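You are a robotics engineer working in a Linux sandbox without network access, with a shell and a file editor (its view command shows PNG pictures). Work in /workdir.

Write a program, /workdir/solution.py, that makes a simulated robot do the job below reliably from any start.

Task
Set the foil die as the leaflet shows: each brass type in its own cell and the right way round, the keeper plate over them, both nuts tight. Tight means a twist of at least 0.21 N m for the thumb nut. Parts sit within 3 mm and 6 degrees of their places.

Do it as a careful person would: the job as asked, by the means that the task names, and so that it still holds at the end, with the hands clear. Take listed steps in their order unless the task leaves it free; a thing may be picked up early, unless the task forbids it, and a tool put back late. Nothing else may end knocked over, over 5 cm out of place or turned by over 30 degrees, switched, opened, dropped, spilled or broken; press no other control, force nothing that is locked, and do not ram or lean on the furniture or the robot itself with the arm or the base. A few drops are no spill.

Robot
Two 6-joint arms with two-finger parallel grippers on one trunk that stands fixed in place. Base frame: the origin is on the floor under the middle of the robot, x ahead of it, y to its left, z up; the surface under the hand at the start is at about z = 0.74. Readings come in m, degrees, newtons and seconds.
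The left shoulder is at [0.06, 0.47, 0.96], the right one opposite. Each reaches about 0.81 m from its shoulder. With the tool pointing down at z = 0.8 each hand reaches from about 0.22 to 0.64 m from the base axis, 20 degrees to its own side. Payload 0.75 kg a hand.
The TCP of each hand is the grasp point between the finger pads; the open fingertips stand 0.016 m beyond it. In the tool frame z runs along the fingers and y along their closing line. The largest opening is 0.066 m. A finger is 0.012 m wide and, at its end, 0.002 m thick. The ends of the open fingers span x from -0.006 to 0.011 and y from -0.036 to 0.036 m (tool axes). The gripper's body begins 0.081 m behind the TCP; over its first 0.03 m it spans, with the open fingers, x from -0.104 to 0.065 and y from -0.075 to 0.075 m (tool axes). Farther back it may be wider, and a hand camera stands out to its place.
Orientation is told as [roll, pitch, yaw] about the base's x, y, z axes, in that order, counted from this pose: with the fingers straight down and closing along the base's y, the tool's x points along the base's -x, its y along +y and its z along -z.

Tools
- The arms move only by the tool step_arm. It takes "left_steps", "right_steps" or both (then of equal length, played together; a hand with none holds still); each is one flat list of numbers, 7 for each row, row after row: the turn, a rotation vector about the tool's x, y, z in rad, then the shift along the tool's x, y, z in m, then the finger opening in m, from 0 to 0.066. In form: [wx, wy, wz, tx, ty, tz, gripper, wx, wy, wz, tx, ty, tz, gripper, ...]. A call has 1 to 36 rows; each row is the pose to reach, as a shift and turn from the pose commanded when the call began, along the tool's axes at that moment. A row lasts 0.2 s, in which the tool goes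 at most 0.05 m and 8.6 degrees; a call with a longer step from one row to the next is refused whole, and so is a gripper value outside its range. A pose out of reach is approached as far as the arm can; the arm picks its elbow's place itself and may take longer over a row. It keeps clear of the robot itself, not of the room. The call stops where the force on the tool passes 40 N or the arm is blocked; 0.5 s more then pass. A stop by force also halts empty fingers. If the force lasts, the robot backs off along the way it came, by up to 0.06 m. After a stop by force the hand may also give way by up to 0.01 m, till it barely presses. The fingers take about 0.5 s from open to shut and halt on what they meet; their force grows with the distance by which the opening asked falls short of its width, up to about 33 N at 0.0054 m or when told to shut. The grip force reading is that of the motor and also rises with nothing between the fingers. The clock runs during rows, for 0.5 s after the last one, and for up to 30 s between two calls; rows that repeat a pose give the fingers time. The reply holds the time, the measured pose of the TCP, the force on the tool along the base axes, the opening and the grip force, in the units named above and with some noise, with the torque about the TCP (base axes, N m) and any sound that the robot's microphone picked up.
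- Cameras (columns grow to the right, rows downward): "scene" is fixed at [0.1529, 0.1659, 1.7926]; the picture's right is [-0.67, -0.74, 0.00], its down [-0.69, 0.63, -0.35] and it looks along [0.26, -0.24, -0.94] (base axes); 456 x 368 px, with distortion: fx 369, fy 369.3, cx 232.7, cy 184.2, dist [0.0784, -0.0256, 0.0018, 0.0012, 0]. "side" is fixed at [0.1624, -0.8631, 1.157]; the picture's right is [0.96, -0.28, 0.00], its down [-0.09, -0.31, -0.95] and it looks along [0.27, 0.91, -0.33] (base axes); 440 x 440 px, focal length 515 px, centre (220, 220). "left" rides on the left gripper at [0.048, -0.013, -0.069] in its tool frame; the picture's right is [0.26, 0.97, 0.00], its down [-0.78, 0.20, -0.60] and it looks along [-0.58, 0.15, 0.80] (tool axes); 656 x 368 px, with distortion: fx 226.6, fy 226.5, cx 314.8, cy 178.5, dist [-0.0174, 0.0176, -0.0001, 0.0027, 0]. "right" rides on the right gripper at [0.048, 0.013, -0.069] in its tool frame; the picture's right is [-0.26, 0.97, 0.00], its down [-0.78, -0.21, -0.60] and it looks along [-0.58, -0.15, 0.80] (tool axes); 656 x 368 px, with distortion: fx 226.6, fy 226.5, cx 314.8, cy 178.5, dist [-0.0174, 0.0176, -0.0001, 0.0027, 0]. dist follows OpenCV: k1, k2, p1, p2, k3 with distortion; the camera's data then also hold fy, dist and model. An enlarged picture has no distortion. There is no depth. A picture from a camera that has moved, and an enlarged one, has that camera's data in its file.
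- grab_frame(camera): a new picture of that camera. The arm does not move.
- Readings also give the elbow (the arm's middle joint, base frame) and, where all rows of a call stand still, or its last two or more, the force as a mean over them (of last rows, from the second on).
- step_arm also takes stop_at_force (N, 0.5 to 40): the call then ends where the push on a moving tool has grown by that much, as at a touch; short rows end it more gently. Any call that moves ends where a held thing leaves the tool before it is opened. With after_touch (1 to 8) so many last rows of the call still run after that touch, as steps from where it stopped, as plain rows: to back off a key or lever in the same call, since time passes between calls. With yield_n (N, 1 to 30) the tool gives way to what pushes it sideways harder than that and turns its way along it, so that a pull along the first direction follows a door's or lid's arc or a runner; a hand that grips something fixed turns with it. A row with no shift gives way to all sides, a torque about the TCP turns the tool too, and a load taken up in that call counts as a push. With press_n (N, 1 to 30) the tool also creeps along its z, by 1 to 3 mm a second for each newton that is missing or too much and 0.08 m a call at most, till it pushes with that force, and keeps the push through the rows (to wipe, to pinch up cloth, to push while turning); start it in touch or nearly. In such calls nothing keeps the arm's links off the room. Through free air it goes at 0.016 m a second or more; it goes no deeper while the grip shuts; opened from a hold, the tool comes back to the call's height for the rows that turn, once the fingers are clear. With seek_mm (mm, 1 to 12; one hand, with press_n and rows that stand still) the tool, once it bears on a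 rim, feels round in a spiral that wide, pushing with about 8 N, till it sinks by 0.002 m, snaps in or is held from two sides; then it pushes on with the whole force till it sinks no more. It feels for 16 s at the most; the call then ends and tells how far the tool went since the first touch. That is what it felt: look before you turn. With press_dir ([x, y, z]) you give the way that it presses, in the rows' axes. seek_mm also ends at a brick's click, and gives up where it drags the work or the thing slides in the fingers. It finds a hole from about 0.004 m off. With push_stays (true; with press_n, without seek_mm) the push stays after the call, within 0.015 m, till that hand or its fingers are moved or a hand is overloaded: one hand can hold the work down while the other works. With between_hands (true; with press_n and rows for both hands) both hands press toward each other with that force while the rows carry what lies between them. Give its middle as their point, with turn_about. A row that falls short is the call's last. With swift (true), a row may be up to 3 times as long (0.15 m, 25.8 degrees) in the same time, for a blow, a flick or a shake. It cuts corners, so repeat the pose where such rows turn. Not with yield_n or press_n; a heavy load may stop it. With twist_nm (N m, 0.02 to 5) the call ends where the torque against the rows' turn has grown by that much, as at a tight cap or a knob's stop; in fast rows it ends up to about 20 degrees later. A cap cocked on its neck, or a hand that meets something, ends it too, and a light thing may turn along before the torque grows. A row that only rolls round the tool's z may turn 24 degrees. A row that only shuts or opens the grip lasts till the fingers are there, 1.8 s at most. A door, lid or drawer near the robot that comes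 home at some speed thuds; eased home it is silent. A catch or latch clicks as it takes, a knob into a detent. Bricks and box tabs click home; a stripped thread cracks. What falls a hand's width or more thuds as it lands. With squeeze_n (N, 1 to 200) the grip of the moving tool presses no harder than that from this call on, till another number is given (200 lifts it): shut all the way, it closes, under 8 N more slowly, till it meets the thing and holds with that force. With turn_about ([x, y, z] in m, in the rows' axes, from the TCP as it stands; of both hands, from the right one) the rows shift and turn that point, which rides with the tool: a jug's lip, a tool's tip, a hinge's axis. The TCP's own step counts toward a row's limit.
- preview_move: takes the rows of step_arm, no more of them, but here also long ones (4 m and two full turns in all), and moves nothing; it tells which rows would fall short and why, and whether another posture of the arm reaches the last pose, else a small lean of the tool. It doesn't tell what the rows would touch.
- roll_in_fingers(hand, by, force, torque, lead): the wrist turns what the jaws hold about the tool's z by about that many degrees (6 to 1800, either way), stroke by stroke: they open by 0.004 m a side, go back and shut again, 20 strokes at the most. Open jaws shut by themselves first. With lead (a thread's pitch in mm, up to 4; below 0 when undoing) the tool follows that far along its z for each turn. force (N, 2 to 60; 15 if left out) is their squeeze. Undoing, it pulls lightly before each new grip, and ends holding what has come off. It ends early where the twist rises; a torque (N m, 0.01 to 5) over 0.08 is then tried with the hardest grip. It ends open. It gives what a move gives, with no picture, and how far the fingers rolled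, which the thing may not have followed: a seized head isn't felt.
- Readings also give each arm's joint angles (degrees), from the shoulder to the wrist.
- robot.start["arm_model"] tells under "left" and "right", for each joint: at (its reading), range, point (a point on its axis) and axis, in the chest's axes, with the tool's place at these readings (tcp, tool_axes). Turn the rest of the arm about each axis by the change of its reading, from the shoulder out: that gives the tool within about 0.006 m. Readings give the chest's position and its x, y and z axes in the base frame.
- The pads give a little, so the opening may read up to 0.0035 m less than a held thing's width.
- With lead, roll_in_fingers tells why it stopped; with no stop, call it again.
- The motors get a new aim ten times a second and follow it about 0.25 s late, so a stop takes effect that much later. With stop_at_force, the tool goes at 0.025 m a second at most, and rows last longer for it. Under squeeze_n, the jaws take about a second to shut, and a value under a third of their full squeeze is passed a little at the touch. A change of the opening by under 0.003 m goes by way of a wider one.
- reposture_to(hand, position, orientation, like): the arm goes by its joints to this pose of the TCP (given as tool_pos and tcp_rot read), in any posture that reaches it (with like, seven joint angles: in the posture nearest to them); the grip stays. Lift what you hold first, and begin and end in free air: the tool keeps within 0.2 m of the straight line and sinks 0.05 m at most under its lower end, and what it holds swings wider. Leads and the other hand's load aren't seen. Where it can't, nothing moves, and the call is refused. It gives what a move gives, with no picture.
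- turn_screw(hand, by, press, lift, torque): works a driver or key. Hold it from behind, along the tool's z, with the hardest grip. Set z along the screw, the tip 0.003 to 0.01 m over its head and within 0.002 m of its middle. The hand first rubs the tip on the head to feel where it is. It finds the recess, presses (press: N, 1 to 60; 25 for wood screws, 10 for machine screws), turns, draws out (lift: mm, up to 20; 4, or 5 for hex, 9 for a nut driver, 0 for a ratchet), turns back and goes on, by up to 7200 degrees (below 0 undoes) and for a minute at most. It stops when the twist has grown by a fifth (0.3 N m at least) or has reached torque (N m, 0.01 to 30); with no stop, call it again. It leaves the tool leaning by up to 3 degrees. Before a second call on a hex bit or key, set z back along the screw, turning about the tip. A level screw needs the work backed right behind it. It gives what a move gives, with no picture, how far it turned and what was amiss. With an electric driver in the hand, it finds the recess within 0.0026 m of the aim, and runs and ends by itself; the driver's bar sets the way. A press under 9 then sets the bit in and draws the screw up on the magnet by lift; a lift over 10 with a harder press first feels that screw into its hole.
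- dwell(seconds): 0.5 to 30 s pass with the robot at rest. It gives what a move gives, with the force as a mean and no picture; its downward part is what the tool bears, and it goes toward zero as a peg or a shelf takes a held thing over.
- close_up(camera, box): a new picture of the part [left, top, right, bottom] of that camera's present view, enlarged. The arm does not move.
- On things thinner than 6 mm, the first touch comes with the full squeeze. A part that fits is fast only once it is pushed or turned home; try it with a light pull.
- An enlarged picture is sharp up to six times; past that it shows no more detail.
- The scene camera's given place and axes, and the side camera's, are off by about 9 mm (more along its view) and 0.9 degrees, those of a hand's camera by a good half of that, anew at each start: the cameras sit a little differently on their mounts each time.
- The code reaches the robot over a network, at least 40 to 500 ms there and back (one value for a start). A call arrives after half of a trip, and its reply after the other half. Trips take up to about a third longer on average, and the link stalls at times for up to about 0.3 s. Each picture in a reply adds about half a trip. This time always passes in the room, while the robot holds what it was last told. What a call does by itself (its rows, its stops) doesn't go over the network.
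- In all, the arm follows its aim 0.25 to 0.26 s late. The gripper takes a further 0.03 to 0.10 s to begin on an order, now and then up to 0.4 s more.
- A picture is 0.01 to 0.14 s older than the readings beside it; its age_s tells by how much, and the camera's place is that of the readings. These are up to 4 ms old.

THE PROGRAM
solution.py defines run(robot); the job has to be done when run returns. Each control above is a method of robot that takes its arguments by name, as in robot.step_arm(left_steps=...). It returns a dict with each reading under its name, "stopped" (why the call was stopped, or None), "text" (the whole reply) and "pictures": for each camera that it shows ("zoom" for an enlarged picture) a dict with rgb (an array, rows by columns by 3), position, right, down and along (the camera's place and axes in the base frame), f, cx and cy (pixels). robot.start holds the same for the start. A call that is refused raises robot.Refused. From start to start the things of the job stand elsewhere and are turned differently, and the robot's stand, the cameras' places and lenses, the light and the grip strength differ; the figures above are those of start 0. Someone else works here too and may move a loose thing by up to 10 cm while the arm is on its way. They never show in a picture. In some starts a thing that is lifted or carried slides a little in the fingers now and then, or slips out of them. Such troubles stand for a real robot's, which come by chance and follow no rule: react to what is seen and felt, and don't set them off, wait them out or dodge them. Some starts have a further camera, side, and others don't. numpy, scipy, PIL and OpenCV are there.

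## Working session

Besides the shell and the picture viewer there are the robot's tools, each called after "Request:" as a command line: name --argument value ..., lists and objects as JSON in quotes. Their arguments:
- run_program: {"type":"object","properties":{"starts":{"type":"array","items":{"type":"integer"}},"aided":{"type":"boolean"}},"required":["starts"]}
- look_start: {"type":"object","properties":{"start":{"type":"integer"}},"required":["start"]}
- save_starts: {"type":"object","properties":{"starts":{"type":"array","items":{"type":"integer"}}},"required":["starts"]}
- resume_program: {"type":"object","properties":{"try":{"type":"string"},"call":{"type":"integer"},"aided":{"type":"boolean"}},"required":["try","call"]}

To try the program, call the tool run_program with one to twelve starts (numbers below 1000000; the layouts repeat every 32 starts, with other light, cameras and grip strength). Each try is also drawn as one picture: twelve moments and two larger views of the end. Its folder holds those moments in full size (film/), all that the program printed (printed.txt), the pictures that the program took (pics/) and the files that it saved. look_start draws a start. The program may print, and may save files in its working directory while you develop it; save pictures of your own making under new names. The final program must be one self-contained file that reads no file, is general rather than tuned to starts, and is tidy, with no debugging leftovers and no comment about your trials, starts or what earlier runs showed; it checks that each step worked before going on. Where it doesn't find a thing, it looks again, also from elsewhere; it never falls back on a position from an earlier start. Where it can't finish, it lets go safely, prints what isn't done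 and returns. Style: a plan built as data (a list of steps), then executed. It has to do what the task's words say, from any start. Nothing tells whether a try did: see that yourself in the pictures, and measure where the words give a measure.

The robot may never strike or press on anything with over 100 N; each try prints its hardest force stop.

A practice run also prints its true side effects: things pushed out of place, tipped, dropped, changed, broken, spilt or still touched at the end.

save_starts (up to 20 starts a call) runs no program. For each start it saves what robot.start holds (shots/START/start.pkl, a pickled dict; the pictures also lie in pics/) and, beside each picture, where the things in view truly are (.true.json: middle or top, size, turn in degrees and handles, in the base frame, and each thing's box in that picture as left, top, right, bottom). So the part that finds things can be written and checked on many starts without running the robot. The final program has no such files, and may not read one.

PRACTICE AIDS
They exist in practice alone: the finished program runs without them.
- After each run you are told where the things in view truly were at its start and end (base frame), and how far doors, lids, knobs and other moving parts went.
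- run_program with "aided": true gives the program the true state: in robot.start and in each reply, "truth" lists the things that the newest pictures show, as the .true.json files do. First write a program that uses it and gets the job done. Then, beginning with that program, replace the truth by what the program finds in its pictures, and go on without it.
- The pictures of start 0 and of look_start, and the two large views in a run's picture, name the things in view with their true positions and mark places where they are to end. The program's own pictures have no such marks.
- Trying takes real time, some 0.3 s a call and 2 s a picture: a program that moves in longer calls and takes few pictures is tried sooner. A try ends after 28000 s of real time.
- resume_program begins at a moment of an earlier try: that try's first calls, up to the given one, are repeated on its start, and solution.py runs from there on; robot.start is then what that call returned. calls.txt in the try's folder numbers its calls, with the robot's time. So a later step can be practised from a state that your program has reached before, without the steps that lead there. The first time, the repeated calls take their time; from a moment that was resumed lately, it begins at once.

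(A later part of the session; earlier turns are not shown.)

```bash
cd /workdir && cat runs/041*/log.txt | tr -d "'" | cut -c1-400
```

```text
  #2 left hand would fall short: row 14, 15, 16, 17, 18, 19, 20, 21, 22, 23, 24, 25, 26, 27, 28, 29, 30, 31, 32 (row 14: the arm would meet the robots body; short by 0.003 m and 0.0 degrees; no clear posture reaches the last pose from here)
left hand would fall short: row 14, 15, 16, 17, 18, 19, 20, 21, 22, 23, 24, 25, 26, 27, 28, 29, 30, 31, 32 (row 14: the arm would meet the robots body; short by 0.003 m and 0.0 degrees; no clear posture reaches the last pose from here)
  #3 left hand would fall short: row 14, 15, 16, 17, 18, 19, 20, 21, 22, 23, 24, 25, 26, 27, 28, 29, 30, 31, 32 (row 14: the arm would meet the robots body; short by 0.004 m and 0.0 degrees; no clear posture reaches the last pose from here)
  #4 left hand would fall short: row 18, 19, 20, 21, 22, 23, 24, 25, 26, 27, 28, 29, 30, 31, 32 (row 18: the arm would meet the robots body; short by 0.005 m and 0.0 degrees; no clear posture reaches the last pose from here)
  #5 left hand would fall short: row 25, 26, 27, 28, 29, 30, 31, 32 (row 25: the arm would meet the robots body; short by 0.006 m and 0.0 degrees; no clear posture reaches the last pose from here; it does with the tool turned by [0.0, 30.0, 0.0] degrees about the base axes)
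  #6 left hand would fall short: row 29, 30, 31, 32 (row 29: the arm would meet the robots body; short by 0.007 m and 0.0 degrees; no clear posture reaches the last pose from here; it does with the tool turned by [-20.0, 21.0, -5.0] degrees about the base axes)
  #7 left hand would fall short: row 29, 30, 31, 32 (row 29: the arm would meet the robots body; short by 0.005 m and 0.0 degrees; no clear posture reaches the last pose from here; it does with the tool turned by [-10.0, 11.0, -3.0] degrees about the base axes)
0.1 -15 0 (835, s body) (835, s body) (815, s body) (780, s body) (760, s body) (760, s body)
  #8 left hand would fall short: row 13, 14, 15, 16, 17, 18, 19, 20, 21, 22, 23, 24, 25, 26, 27, 28, 29, 30, 31, 32 (row 13: the arm would meet the robots body; short by 0.006 m and 0.0 degrees; no clear posture reaches the last pose from here)
  #9 left hand would fall short: row 13, 14, 15, 16, 17, 18, 19, 20, 21, 22, 23, 24, 25, 26, 27, 28, 29, 30, 31, 32 (row 13: the arm would meet the robots body; short by 0.006 m and 0.0 degrees; no clear posture reaches the last pose from here)
  #10 left hand would fall short: row 13, 14, 15, 16, 17, 18, 19, 20, 21, 22, 23, 24, 25, 26, 27, 28, 29, 30, 31, 32 (row 13: the arm would meet the robots body; short by 0.006 m and 0.0 degrees; no clear posture reaches the last pose from here)
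  #11 left hand would fall short: row 14, 15, 16, 17, 18, 19, 20, 21, 22, 23, 24, 25, 26, 27, 28, 29, 30, 31, 32 (row 14: the arm would meet the robots body; short by 0.007 m and 0.0 degrees; no clear posture reaches the last pose from here)
  #12 left hand would fall short: row 18, 19, 20, 21, 22, 23, 24, 25, 26, 27, 28, 29, 30, 31, 32 (row 18: the arm would meet the robots body; short by 0.003 m and 0.0 degrees; no clear posture reaches the last pose from here)
  #13 left hand would fall short: row 23, 24, 25, 26, 27, 28, 29, 30, 31, 32 (row 23: the arm would meet the robots body; short by 0.005 m and 0.0 degrees; no clear posture reaches the last pose from here; it does with the tool turned by [-25.0, 15.0, -7.0] degrees about the base axes)
0.1 -15 60 (840, s body) (840, s body) (840, s body) (835, s body) (815, s body) (790, s body)
  #14 left hand would fall short: row 1, 2, 3, 4, 5, 6, 7, 8, 9, 10, 11, 12, 13, 14, 15, 16, 17, 18, 19, 20, 21, 22, 23, 24, 25, 26, 27, 28, 29, 30, 31, 32 (row 1: joint 6 at its end (1 is at the shoulder); short by 0.009 m and 5.0 degrees; no clear posture reaches the last pose from here)
  #15 left hand would fall short: row 1, 2, 3, 4, 5, 6, 7, 8, 9, 10, 11, 12, 13, 14, 15, 16, 17, 18, 19, 20, 21, 22, 23, 24, 25, 26, 27, 28, 29, 30, 31, 32 (row 1: joint 6 at its end (1 is at the shoulder); short by 0.005 m and 3.0 degrees; no clear posture reaches the last pose from here)
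  #16 left hand would fall short: row 3, 4, 5, 6, 7, 8, 9, 10, 11, 12, 13, 14, 15, 16, 17, 18, 19, 20, 21, 22, 23, 24, 25, 26, 27, 28, 29, 30, 31, 32 (row 3: joint 6 at its end (1 is at the shoulder); short by 0.006 m and 1.0 degrees; no clear posture reaches the last pose from here)
  #17 left hand would fall short: row 13, 14, 15, 16, 17, 18, 19, 20, 21, 22, 23, 24, 25, 26, 27, 28, 29, 30, 31, 32 (row 13: joint 6 at its end (1 is at the shoulder); short by 0.006 m and 1.0 degrees; no clear posture reaches the last pose from here)
  #18 left hand would fall short: row 18, 19, 20, 21, 22, 23, 24, 25, 26, 27, 28, 29, 30, 31, 32 (row 18: the arm would meet the robots body; short by 0.004 m and 0.0 degrees; no clear posture reaches the last pose from here; it does with the tool turned by [0.0, 30.0, 0.0] degrees about the base axes)
  #19 left hand would fall short: row 24, 25, 26, 27, 28, 29, 30, 31, 32 (row 24: the arm would meet the robots body; short by 0.006 m and 0.0 degrees; no clear posture reaches the last pose from here; it does with the tool turned by [-20.0, 21.0, -5.0] degrees about the base axes)
0.1 -15 90 (900, joint ) (900, joint ) (890, joint ) (840, joint ) (815, s body) (785, s body)
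  #20 left hand would fall short: row 1, 2, 3, 4, 5, 6, 7, 8, 9, 10, 11, 12, 13, 14, 15, 16, 17, 18, 19, 20, 21, 22, 23, 24, 25, 26, 27, 28, 29, 30, 31, 32 (row 1: joint 6 at its end (1 is at the shoulder); short by 0.039 m and 28.0 degrees; no clear posture reaches the last pose from here)
  #21 left hand would fall short: row 1, 2, 3, 4, 5, 6, 7, 8, 9, 10, 11, 12, 13, 14, 15, 16, 17, 18, 19, 20, 21, 22, 23, 24, 25, 26, 27, 28, 29, 30, 31, 32 (row 1: joint 6 at its end (1 is at the shoulder); short by 0.033 m and 26.0 degrees; no clear posture reaches the last pose from here)
  #22 left hand would fall short: row 1, 2, 3, 4, 5, 6, 7, 8, 9, 10, 11, 12, 13, 14, 15, 16, 17, 18, 19, 20, 21, 22, 23, 24, 25, 26, 27, 28, 29, 30, 31, 32 (row 1: joint 6 at its end (1 is at the shoulder); short by 0.027 m and 24.0 degrees; no clear posture reaches the last pose from here)
  #23 left hand would fall short: row 1, 2, 3, 4, 5, 6, 7, 8, 9, 10, 11, 12, 13, 14, 15, 16, 17, 18, 19, 20, 21, 22, 23, 24, 25, 26, 27, 28, 29, 30, 31, 32 (row 1: joint 6 at its end (1 is at the shoulder); short by 0.022 m and 22.0 degrees; no clear posture reaches the last pose from here)
  #24 left hand would fall short: row 1, 2, 3, 4, 5, 6, 7, 8, 9, 10, 11, 12, 13, 14, 15, 16, 17, 18, 19, 20, 21, 22, 23, 24, 25, 26, 27, 28, 29, 30, 31, 32 (row 1: joint 6 at its end (1 is at the shoulder); short by 0.017 m and 20.0 degrees; no clear posture reaches the last pose from here)
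  #25 left hand would fall short: row 1, 2, 3, 4, 5, 6, 7, 8, 9, 10, 11, 12, 13, 14, 15, 16, 17, 18, 19, 20, 21, 22, 23, 24, 25, 26, 27, 28, 29, 30, 31, 32 (row 1: joint 6 at its end (1 is at the shoulder); short by 0.014 m and 18.0 degrees; no clear posture reaches the last pose from here; it does with the tool turned by [-14.0, 26.0, -4.0] degrees about the base axes)
0.1 -15 120 (900, joint ) (900, joint ) (900, joint ) (900, joint ) (900, joint ) (900, joint )
  #26 left hand would fall short: row 1, 2, 3, 4, 5, 6, 7, 8, 9, 10, 11, 12, 13, 14, 15, 16, 17, 18, 19, 20, 21, 22, 23, 24, 25, 26, 27, 28, 29, 30, 31, 32 (row 1: joint 6 at its end (1 is at the shoulder); short by 0.074 m and 78.0 degrees; no clear posture reaches the last pose from here)
  #27 left hand would fall short: row 1, 2, 3, 4, 5, 6, 7, 8, 9, 10, 11, 12, 13, 14, 15, 16, 17, 18, 19, 20, 21, 22, 23, 24, 25, 26, 27, 28, 29, 30, 31, 32 (row 1: joint 6 at its end (1 is at the shoulder); short by 0.064 m and 76.0 degrees; no clear posture reaches the last pose from here)
  #28 left hand would fall short: row 1, 2, 3, 4, 5, 6, 7, 8, 9, 10, 11, 12, 13, 14, 15, 16, 17, 18, 19, 20, 21, 22, 23, 24, 25, 26, 27, 28, 29, 30, 31, 32 (row 1: joint 6 at its end (1 is at the shoulder); short by 0.056 m and 75.0 degrees; no clear posture reaches the last pose from here)
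  #29 left hand would fall short: row 1, 2, 3, 4, 5, 6, 7, 8, 9, 10, 11, 12, 13, 14, 15, 16, 17, 18, 19, 20, 21, 22, 23, 24, 25, 26, 27, 28, 29, 30, 31, 32 (row 1: joint 6 at its end (1 is at the shoulder); short by 0.048 m and 73.0 degrees; no clear posture reaches the last pose from here; it does with the tool turned by [-20.0, 21.0, -5.0] degrees about the base axes)
  #30 left hand would fall short: row 1, 2, 3, 4, 5, 6, 7, 8, 9, 10, 11, 12, 13, 14, 15, 16, 17, 18, 19, 20, 21, 22, 23, 24, 25, 26, 27, 28, 29, 30, 31, 32 (row 1: joint 6 at its end (1 is at the shoulder); short by 0.041 m and 71.0 degrees; no clear posture reaches the last pose from here; it does with the tool turned by [-10.0, 11.0, -3.0] degrees about the base axes)
  #31 left hand would fall short: row 1, 2, 3, 4, 5, 6, 7, 8, 9, 10, 11, 12, 13, 14, 15, 16, 17, 18, 19, 20, 21, 22, 23, 24, 25, 26, 27, 28, 29, 30, 31, 32 (row 1: joint 6 at its end (1 is at the shoulder); short by 0.035 m and 69.0 degrees; no clear posture reaches the last pose from here; it does with the tool turned by [-10.0, 11.0, -3.0] degrees about the base axes)
0.1 -15 180 (900, joint ) (900, joint ) (900, joint ) (900, joint ) (900, joint ) (900, joint )
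  #32 left hand would fall short: row 15, 16, 17, 18, 19, 20, 21, 22, 23, 24, 25, 26, 27, 28, 29, 30, 31, 32 (row 15: the arm would meet the robots body; short by 0.007 m and 0.0 degrees; no clear posture reaches the last pose from here)
  #33 left hand would fall short: row 15, 16, 17, 18, 19, 20, 21, 22, 23, 24, 25, 26, 27, 28, 29, 30, 31, 32 (row 15: the arm would meet the robots body; short by 0.007 m and 0.0 degrees; no clear posture reaches the last pose from here)
  #34 left hand would fall short: row 23, 24, 25, 26, 27, 28, 29, 30, 31, 32 (row 23: the arm would meet the robots body; short by 0.005 m and 0.0 degrees; no clear posture reaches the last pose from here; it does with the tool turned by [0.0, 15.0, 0.0] degrees about the base axes)
  #35 left hand would fall short: row 32 (row 32: the arm would meet the robots body; short by 0.006 m and 0.0 degrees; no clear posture reaches the last pose from here; it does with the tool turned by [-11.0, 11.0, 0.0] degrees about the base axes)
  #36 every row is in reach
  #37 every row is in reach
0.1 0 0 (830, s body) (830, s body) (790, s body) (745, s body) - -
  #38 left hand would fall short: row 15, 16, 17, 18, 19, 20, 21, 22, 23, 24, 25, 26, 27, 28, 29, 30, 31, 32 (row 15: the arm would meet the robots body; short by 0.007 m and 0.0 degrees; no clear posture reaches the last pose from here)
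  #39 left hand would fall short: row 15, 16, 17, 18, 19, 20, 21, 22, 23, 24, 25, 26, 27, 28, 29, 30, 31, 32 (row 15: the arm would meet the robots body; short by 0.007 m and 0.0 degrees; no clear posture reaches the last pose from here)
  #40 left hand would fall short: row 15, 16, 17, 18, 19, 20, 21, 22, 23, 24, 25, 26, 27, 28, 29, 30, 31, 32 (row 15: the arm would meet the robots body; short by 0.007 m and 0.0 degrees; no clear posture reaches the last pose from here)
  #41 left hand would fall short: row 15, 16, 17, 18, 19, 20, 21, 22, 23, 24, 25, 26, 27, 28, 29, 30, 31, 32 (row 15: the arm would meet the robots body; short by 0.006 m and 0.0 degrees; no clear posture reaches the last pose from here)
  #42 left hand would fall short: row 24, 25, 26, 27, 28, 29, 30, 31, 32 (row 24: the arm would meet the robots body; short by 0.007 m and 0.0 degrees; no clear posture reaches the last pose from here; it does with the tool turned by [-4.0, 14.0, 0.0] degrees about the base axes)
  #43 every row is in reach
0.1 0 60 (830, s body) (830, s body) (830, s body) (830, s body) (785, s body) -
  #44 left hand would fall short: row 15, 16, 17, 18, 19, 20, 21, 22, 23, 24, 25, 26, 27, 28, 29, 30, 31, 32 (row 15: the arm would meet the robots body; short by 0.007 m and 0.0 degrees; no clear posture reaches the last pose from here)
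  #45 left hand would fall short: row 15, 16, 17, 18, 19, 20, 21, 22, 23, 24, 25, 26, 27, 28, 29, 30, 31, 32 (row 15: the arm would meet the robots body; short by 0.007 m and 0.0 degrees; no clear posture reaches the last pose from here)
  #46 left hand would fall short: row 15, 16, 17, 18, 19, 20, 21, 22, 23, 24, 25, 26, 27, 28, 29, 30, 31, 32 (row 15: the arm would meet the robots body; short by 0.007 m and 0.0 degrees; no clear posture reaches the last pose from here)
  #47 left hand would fall short: row 15, 16, 17, 18, 19, 20, 21, 22, 23, 24, 25, 26, 27, 28, 29, 30, 31, 32 (row 15: the arm would meet the robots body; short by 0.007 m and 0.0 degrees; no clear posture reaches the last pose from here)
  #48 left hand would fall short: row 23, 24, 25, 26, 27, 28, 29, 30, 31, 32 (row 23: the arm would meet the robots body; short by 0.005 m and 0.0 degrees; no clear posture reaches the last pose from here; it does with the tool turned by [-11.0, 11.0, 0.0] degrees about the base axes)
  #49 every row is in reach
0.1 0 90 (830, s body) (830, s body) (830, s body) (830, s body) (790, s body) -
  #50 left hand would fall short: row 1, 2, 3, 4, 5, 6, 7, 8, 9, 10, 11, 12, 13, 14, 15, 16, 17, 18, 19, 20, 21, 22, 23, 24, 25, 26, 27, 28, 29, 30, 31, 32 (row 1: joint 6 at its end (1 is at the shoulder); short by 0.024 m and 18.0 degrees; no clear posture reaches the last pose from here)
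  #51 left hand would fall short: row 1, 2, 3, 4, 5, 6, 7, 8, 9, 10, 11, 12, 13, 14, 15, 16, 17, 18, 19, 20, 21, 22, 23, 24, 25, 26, 27, 28, 29, 30, 31, 32 (row 1: joint 6 at its end (1 is at the shoulder); short by 0.019 m and 15.0 degrees; no clear posture reaches the last pose from here)
  #52 left hand would fall short: row 1, 2, 3, 4, 5, 6, 7, 8, 9, 10, 11, 12, 13, 14, 15, 16, 17, 18, 19, 20, 21, 22, 23, 24, 25, 26, 27, 28, 29, 30, 31, 32 (row 1: joint 6 at its end (1 is at the shoulder); short by 0.014 m and 14.0 degrees; no clear posture reaches the last pose from here)
  #53 left hand would fall short: row 1, 2, 3, 4, 5, 6, 7, 8, 9, 10, 11, 12, 13, 14, 15, 16, 17, 18, 19, 20, 21, 22, 23, 24, 25, 26, 27, 28, 29, 30, 31, 32 (row 1: joint 6 at its end (1 is at the shoulder); short by 0.011 m and 11.0 degrees; no clear posture reaches the last pose from here)
  #54 left hand would fall short: row 1, 2, 3, 4, 5, 6, 7, 8, 9, 10, 11, 12, 13, 14, 15, 16, 17, 18, 19, 20, 21, 22, 23, 24, 25, 26, 27, 28, 29, 30, 31, 32 (row 1: joint 6 at its end (1 is at the shoulder); short by 0.008 m and 9.0 degrees; no clear posture reaches the last pose from here; it does with the tool turned by [4.0, 14.0, 0.0] degrees about the base axes)
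  #55 left hand would fall short: row 1, 2, 3, 4, 5, 6, 7, 8, 9, 10, 11, 12, 13, 14, 15, 16, 17, 18, 19, 20, 21, 22, 23, 24, 25, 26, 27, 28, 29, 30, 31, 32 (row 1: joint 6 at its end (1 is at the shoulder); short by 0.006 m and 6.0 degrees; no clear posture reaches the last pose from here; it does with the tool turned by [-14.0, 4.0, 0.0] degrees about the base axes)
0.1 0 120 (900, joint ) (900, joint ) (900, joint ) (900, joint ) (900, joint ) (900, joint )
< truncated lines 65-194 >
...ts body; short by 0.007 m and 0.0 degrees; no clear posture reaches the last pose from here)
  #168 left hand would fall short: row 23, 24, 25, 26, 27, 28, 29, 30, 31, 32 (row 23: the arm would meet the robots body; short by 0.005 m and 0.0 degrees; no clear posture reaches the last pose from here; it does with the tool turned by [-11.0, 11.0, 0.0] degrees about the base axes)
  #169 every row is in reach
0.3 0 90 (830, s body) (830, s body) (830, s body) (830, s body) (790, s body) -
  #170 left hand would fall short: row 1, 2, 3, 4, 5, 6, 7, 8, 9, 10, 11, 12, 13, 14, 15, 16, 17, 18, 19, 20, 21, 22, 23, 24, 25, 26, 27, 28, 29, 30, 31, 32 (row 1: joint 6 at its end (1 is at the shoulder); short by 0.01 m and 5.0 degrees; no clear posture reaches the last pose from here)
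  #171 left hand would fall short: row 14, 15, 16, 17, 18, 19, 20, 21, 22, 23, 24, 25, 26, 27, 28, 29, 30, 31, 32 (row 14: the arm would meet the robots body; short by 0.005 m and 1.0 degrees; no clear posture reaches the last pose from here)
  #172 left hand would fall short: row 15, 16, 17, 18, 19, 20, 21, 22, 23, 24, 25, 26, 27, 28, 29, 30, 31, 32 (row 15: the arm would meet the robots body; short by 0.007 m and 0.0 degrees; no clear posture reaches the last pose from here)
  #173 left hand would fall short: row 15, 16, 17, 18, 19, 20, 21, 22, 23, 24, 25, 26, 27, 28, 29, 30, 31, 32 (row 15: the arm would meet the robots body; short by 0.007 m and 0.0 degrees; no clear posture reaches the last pose from here)
  #174 left hand would fall short: row 22, 23, 24, 25, 26, 27, 28, 29, 30, 31, 32 (row 22: the arm would meet the robots body; short by 0.006 m and 0.0 degrees; no clear posture reaches the last pose from here; it does with the tool turned by [4.0, 14.0, 0.0] degrees about the base axes)
  #175 every row is in reach
0.3 0 120 (900, joint ) (835, s body) (830, s body) (830, s body) (795, s body) -
  #176 left hand would fall short: row 1, 2, 3, 4, 5, 6, 7, 8, 9, 10, 11, 12, 13, 14, 15, 16, 17, 18, 19, 20, 21, 22, 23, 24, 25, 26, 27, 28, 29, 30, 31, 32 (row 1: joint 6 at its end (1 is at the shoulder); short by 0.074 m and 61.0 degrees; no clear posture reaches the last pose from here)
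  #177 left hand would fall short: row 1, 2, 3, 4, 5, 6, 7, 8, 9, 10, 11, 12, 13, 14, 15, 16, 17, 18, 19, 20, 21, 22, 23, 24, 25, 26, 27, 28, 29, 30, 31, 32 (row 1: joint 6 at its end (1 is at the shoulder); short by 0.067 m and 59.0 degrees; no clear posture reaches the last pose from here)
  #178 left hand would fall short: row 1, 2, 3, 4, 5, 6, 7, 8, 9, 10, 11, 12, 13, 14, 15, 16, 17, 18, 19, 20, 21, 22, 23, 24, 25, 26, 27, 28, 29, 30, 31, 32 (row 1: joint 6 at its end (1 is at the shoulder); short by 0.061 m and 57.0 degrees; no clear posture reaches the last pose from here; it does with the tool turned by [0.0, 30.0, 0.0] degrees about the base axes)
  #179 left hand would fall short: row 1, 2, 3, 4, 5, 6, 7, 8, 9, 10, 11, 12, 13, 14, 15, 16, 17, 18, 19, 20, 21, 22, 23, 24, 25, 26, 27, 28, 29, 30, 31, 32 (row 1: joint 6 at its end (1 is at the shoulder); short by 0.054 m and 54.0 degrees; another posture of the arm reaches the last pose)
  #180 left hand would fall short: row 1, 2, 3, 4, 5, 6, 7, 8, 9, 10, 11, 12, 13, 14, 15, 16, 17, 18, 19, 20, 21, 22, 23, 24, 25, 26, 27, 28, 29, 30, 31, 32 (row 1: joint 6 at its end (1 is at the shoulder); short by 0.048 m and 52.0 degrees; another posture of the arm reaches the last pose)
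  #181 left hand would fall short: row 1, 2, 3, 4, 5, 6, 7, 8, 9, 10, 11, 12, 13, 14, 15, 16, 17, 18, 19, 20, 21, 22, 23, 24, 25, 26, 27, 28, 29, 30, 31, 32 (row 1: joint 6 at its end (1 is at the shoulder); short by 0.045 m and 51.0 degrees; another posture of the arm reaches the last pose)
0.3 0 180 (900, joint ) (900, joint ) (900, joint ) (900, joint ) (900, joint ) (900, joint )
  #182 left hand would fall short: row 14, 15, 16, 17, 18, 19, 20, 21, 22, 23, 24, 25, 26, 27, 28, 29, 30, 31, 32 (row 14: the arm would meet the robots body; short by 0.004 m and 0.0 degrees; no clear posture reaches the last pose from here)
  #183 left hand would fall short: row 14, 15, 16, 17, 18, 19, 20, 21, 22, 23, 24, 25, 26, 27, 28, 29, 30, 31, 32 (row 14: the arm would meet the robots body; short by 0.004 m and 0.0 degrees; no clear posture reaches the last pose from here)
  #184 every row is in reach
  #185 every row is in reach
  #186 every row is in reach
  #187 every row is in reach
0.3 18 0 (835, s body) (835, s body) - - - -
  #188 left hand would fall short: row 13, 14, 15, 16, 17, 18, 19, 20, 21, 22, 23, 24, 25, 26, 27, 28, 29, 30, 31, 32 (row 13: the arm would meet the robots body; short by 0.005 m and 0.0 degrees; no clear posture reaches the last pose from here)
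  #189 left hand would fall short: row 16, 17, 18, 19, 20, 21, 22, 23, 24, 25, 26, 27, 28, 29, 30, 31, 32 (row 16: the arm would meet the robots body; short by 0.004 m and 0.0 degrees; no clear posture reaches the last pose from here)
  #190 left hand would fall short: row 16, 17, 18, 19, 20, 21, 22, 23, 24, 25, 26, 27, 28, 29, 30, 31, 32 (row 16: the arm would meet the robots body; short by 0.004 m and 0.0 degrees; no clear posture reaches the last pose from here)
  #191 left hand would fall short: row 20, 21, 22, 23, 24, 25, 26, 27, 28, 29, 30, 31, 32 (row 20: the arm would meet the robots body; short by 0.008 m and 0.0 degrees; no clear posture reaches the last pose from here; it does with the tool turned by [-4.0, 14.0, 1.0] degrees about the base axes)
  #192 every row is in reach
  #193 every row is in reach
0.3 18 60 (840, s body) (825, s body) (825, s body) (805, s body) - -
  #194 left hand would fall short: row 17, 18, 19, 20, 21, 22, 23, 24, 25, 26, 27, 28, 29, 30, 31, 32 (row 17: the arm would meet the robots body; short by 0.007 m and 0.0 degrees; no clear posture reaches the last pose from here)
  #195 left hand would fall short: row 17, 18, 19, 20, 21, 22, 23, 24, 25, 26, 27, 28, 29, 30, 31, 32 (row 17: the arm would meet the robots body; short by 0.007 m and 0.0 degrees; no clear posture reaches the last pose from here)
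  #196 left hand would fall short: row 17, 18, 19, 20, 21, 22, 23, 24, 25, 26, 27, 28, 29, 30, 31, 32 (row 17: the arm would meet the robots body; short by 0.007 m and 0.0 degrees; no clear posture reaches the last pose from here)
  #197 left hand would fall short: row 17, 18, 19, 20, 21, 22, 23, 24, 25, 26, 27, 28, 29, 30, 31, 32 (row 17: the arm would meet the robots body; short by 0.006 m and 0.0 degrees; no clear posture reaches the last pose from here; it does with the tool turned by [0.0, 15.0, 0.0] degrees about the base axes)
  #198 every row is in reach
  #199 every row is in reach
0.3 18 90 (820, s body) (820, s body) (820, s body) (820, s body) - -
  #200 left hand would fall short: row 13, 14, 15, 16, 17, 18, 19, 20, 21, 22, 23, 24, 25, 26, 27, 28, 29, 30, 31, 32 (row 13: the arm would meet the robots body; short by 0.005 m and 0.0 degrees; no clear posture reaches the last pose from here)
  #201 left hand would fall short: row 16, 17, 18, 19, 20, 21, 22, 23, 24, 25, 26, 27, 28, 29, 30, 31, 32 (row 16: the arm would meet the robots body; short by 0.004 m and 0.0 degrees; no clear posture reaches the last pose from here)
  #202 left hand would fall short: row 16, 17, 18, 19, 20, 21, 22, 23, 24, 25, 26, 27, 28, 29, 30, 31, 32 (row 16: the arm would meet the robots body; short by 0.004 m and 0.0 degrees; no clear posture reaches the last pose from here)
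  #203 left hand would fall short: row 17, 18, 19, 20, 21, 22, 23, 24, 25, 26, 27, 28, 29, 30, 31, 32 (row 17: the arm would meet the robots body; short by 0.005 m and 0.0 degrees; no clear posture reaches the last pose from here; it does with the tool turned by [-7.0, 13.0, 2.0] degrees about the base axes)
  #204 every row is in reach
  #205 every row is in reach
0.3 18 120 (840, s body) (825, s body) (825, s body) (820, s body) - -
  #206 left hand would fall short: row 1, 2, 3, 4, 5, 6, 7, 8, 9, 10, 11, 12, 13, 14, 15, 16, 17, 18, 19, 20, 21, 22, 23, 24, 25, 26, 27, 28, 29, 30, 31, 32 (row 1: joint 6 at its end (1 is at the shoulder); short by 0.062 m and 53.0 degrees; no clear posture reaches the last pose from here)
  #207 left hand would fall short: row 1, 2, 3, 4, 5, 6, 7, 8, 9, 10, 11, 12, 13, 14, 15, 16, 17, 18, 19, 20, 21, 22, 23, 24, 25, 26, 27, 28, 29, 30, 31, 32 (row 1: joint 6 at its end (1 is at the shoulder); short by 0.057 m and 51.0 degrees; no clear posture reaches the last pose from here)
  #208 left hand would fall short: row 1, 2, 3, 4, 5, 6, 7, 8, 9, 10, 11, 12, 13, 14, 15, 16, 17, 18, 19, 20, 21, 22, 23, 24, 25, 26, 27, 28, 29, 30, 31, 32 (row 1: joint 6 at its end (1 is at the shoulder); short by 0.051 m and 49.0 degrees; another posture of the arm reaches the last pose)
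  #209 left hand would fall short: row 1, 2, 3, 4, 5, 6, 7, 8, 9, 10, 11, 12, 13, 14, 15, 16, 17, 18, 19, 20, 21, 22, 23, 24, 25, 26, 27, 28, 29, 30, 31, 32 (row 1: joint 6 at its end (1 is at the shoulder); short by 0.046 m and 47.0 degrees; another posture of the arm reaches the last pose)
  #210 left hand would fall short: row 1, 2, 3, 4, 5, 6, 7, 8, 9, 10, 11, 12, 13, 14, 15, 16, 17, 18, 19, 20, 21, 22, 23, 24, 25, 26, 27, 28, 29, 30, 31, 32 (row 1: joint 6 at its end (1 is at the shoulder); short by 0.04 m and 44.0 degrees; another posture of the arm reaches the last pose)
  #211 left hand would fall short: row 1, 2, 3, 4, 5, 6, 7, 8, 9, 10, 11, 12, 13, 14, 15, 16, 17, 18, 19, 20, 21, 22, 23, 24, 25, 26, 27, 28, 29, 30, 31, 32 (row 1: joint 6 at its end (1 is at the shoulder); short by 0.037 m and 43.0 degrees; another posture of the arm reaches the last pose)
0.3 18 180 (900, joint ) (900, joint ) (900, joint ) (900, joint ) (900, joint ) (900, joint )
  #212 left hand would fall short: row 14, 15, 16, 17, 18, 19, 20, 21, 22, 23, 24, 25, 26, 27, 28, 29, 30, 31, 32 (row 14: the arm would meet the robots body; short by 0.006 m and 0.0 degrees; no clear posture reaches the last pose from here)
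  #213 left hand would fall short: row 14, 15, 16, 17, 18, 19, 20, 21, 22, 23, 24, 25, 26, 27, 28, 29, 30, 31, 32 (row 14: the arm would meet the robots body; short by 0.006 m and 0.0 degrees; no clear posture reaches the last pose from here; it does with the tool turned by [0.0, 15.0, 0.0] degrees about the base axes)
  #214 every row is in reach
  #215 every row is in reach
  #216 every row is in reach
  #217 every row is in reach
0.3 34 0 (835, s body) (835, s body) - - - -
  #218 left hand would fall short: row 11, 12, 13, 14, 15, 16, 17, 18, 19, 20, 21, 22, 23, 24, 25, 26, 27, 28, 29, 30, 31, 32 (row 11: the arm would meet the robots body; short by 0.004 m and 0.0 degrees; no clear posture reaches the last pose from here)
  #219 left hand would fall short: row 17, 18, 19, 20, 21, 22, 23, 24, 25, 26, 27, 28, 29, 30, 31, 32 (row 17: the arm would meet the robots body; short by 0.003 m and 0.0 degrees; no clear posture reaches the last pose from here)
  #220 left hand would fall short: row 17, 18, 19, 20, 21, 22, 23, 24, 25, 26, 27, 28, 29, 30, 31, 32 (row 17: the arm would meet the robots body; short by 0.003 m and 0.0 degrees; no clear posture reaches the last pose from here)
  #221 every row is in reach
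  #222 every row is in reach
  #223 every row is in reach
0.3 34 60 (850, s body) (820, s body) (820, s body) - - -
  #224 left hand would fall short: row 11, 12, 13, 14, 15, 16, 17, 18, 19, 20, 21, 22, 23, 24, 25, 26, 27, 28, 29, 30, 31, 32 (row 11: the arm would meet the robots body; short by 0.004 m and 0.0 degrees; no clear posture reaches the last pose from here)
  #225 left hand would fall short: row 18, 19, 20, 21, 22, 23, 24, 25, 26, 27, 28, 29, 30, 31, 32 (row 18: the arm would meet the robots body; short by 0.004 m and 0.0 degrees; no clear posture reaches the last pose from here)
  #226 left hand would fall short: row 18, 19, 20, 21, 22, 23, 24, 25, 26, 27, 28, 29, 30, 31, 32 (row 18: the arm would meet the robots body; short by 0.004 m and 0.0 degrees; no clear posture reaches the last pose from here)
  #227 every row is in reach
  #228 every row is in reach
  #229 every row is in reach
0.3 34 90 (850, s body) (815, s body) (815, s body) - - -
  #230 left hand would fall short: row 11, 12, 13, 14, 15, 16, 17, 18, 19, 20, 21, 22, 23, 24, 25, 26, 27, 28, 29, 30, 31, 32 (row 11: the arm would meet the robots body; short by 0.004 m and 0.0 degrees; no clear posture reaches the last pose from here)
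  #231 left hand would fall short: row 18, 19, 20, 21, 22, 23, 24, 25, 26, 27, 28, 29, 30, 31, 32 (row 18: the arm would meet the robots body; short by 0.007 m and 0.0 degrees; no clear posture reaches the last pose from here)
  #232 left hand would fall short: row 18, 19, 20, 21, 22, 23, 24, 25, 26, 27, 28, 29, 30, 31, 32 (row 18: the arm would meet the robots body; short by 0.007 m and 0.0 degrees; no clear posture reaches the last pose from here)
  #233 every row is in reach
  #234 every row is in reach
  #235 every row is in reach
0.3 34 120 (850, s body) (815, s body) (815, s body) - - -
  #236 left hand would fall short: row 1, 2, 3, 4, 5, 6, 7, 8, 9, 10, 11, 12, 13, 14, 15, 16, 17, 18, 19, 20, 21, 22, 23, 24, 25, 26, 27, 28, 29, 30, 31, 32 (row 1: joint 6 at its end (1 is at the shoulder); short by 0.053 m and 46.0 degrees; no clear posture reaches the last pose from here)
  #237 left hand would fall short: row 1, 2, 3, 4, 5, 6, 7, 8, 9, 10, 11, 12, 13, 14, 15, 16, 17, 18, 19, 20, 21, 22, 23, 24, 25, 26, 27, 28, 29, 30, 31, 32 (row 1: joint 6 at its end (1 is at the shoulder); short by 0.047 m and 44.0 degrees; no clear posture reaches the last pose from here)
  #238 left hand would fall short: row 1, 2, 3, 4, 5, 6, 7, 8, 9, 10, 11, 12, 13, 14, 15, 16, 17, 18, 19, 20, 21, 22, 23, 24, 25, 26, 27, 28, 29, 30, 31, 32 (row 1: joint 6 at its end (1 is at the shoulder); short by 0.044 m and 43.0 degrees; another posture of the arm reaches the last pose)
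  #239 left hand would fall short: row 1, 2, 3, 4, 5, 6, 7, 8, 9, 10, 11, 12, 13, 14, 15, 16, 17, 18, 19, 20, 21, 22, 23, 24, 25, 26, 27, 28, 29, 30, 31, 32 (row 1: joint 6 at its end (1 is at the shoulder); short by 0.039 m and 41.0 degrees; another posture of the arm reaches the last pose)
  #240 left hand would fall short: row 1, 2, 3, 4, 5, 6, 7, 8, 9, 10, 11, 12, 13, 14, 15, 16, 17, 18, 19, 20, 21, 22, 23, 24, 25, 26, 27, 28, 29, 30, 31, 32 (row 1: joint 6 at its end (1 is at the shoulder); short by 0.036 m and 40.0 degrees; another posture of the arm reaches the last pose)
  #241 left hand would fall short: row 1, 2, 3, 4, 5, 6, 7, 8, 9, 10, 11, 12, 13, 14, 15, 16, 17, 18, 19, 20, 21, 22, 23, 24, 25, 26, 27, 28, 29, 30, 31, 32 (row 1: joint 6 at its end (1 is at the shoulder); short by 0.033 m and 38.0 degrees; another posture of the arm reaches the last pose)
0.3 34 180 (900, joint ) (900, joint ) (900, joint ) (900, joint ) (900, joint ) (900, joint )
real time 92 calls 241
```

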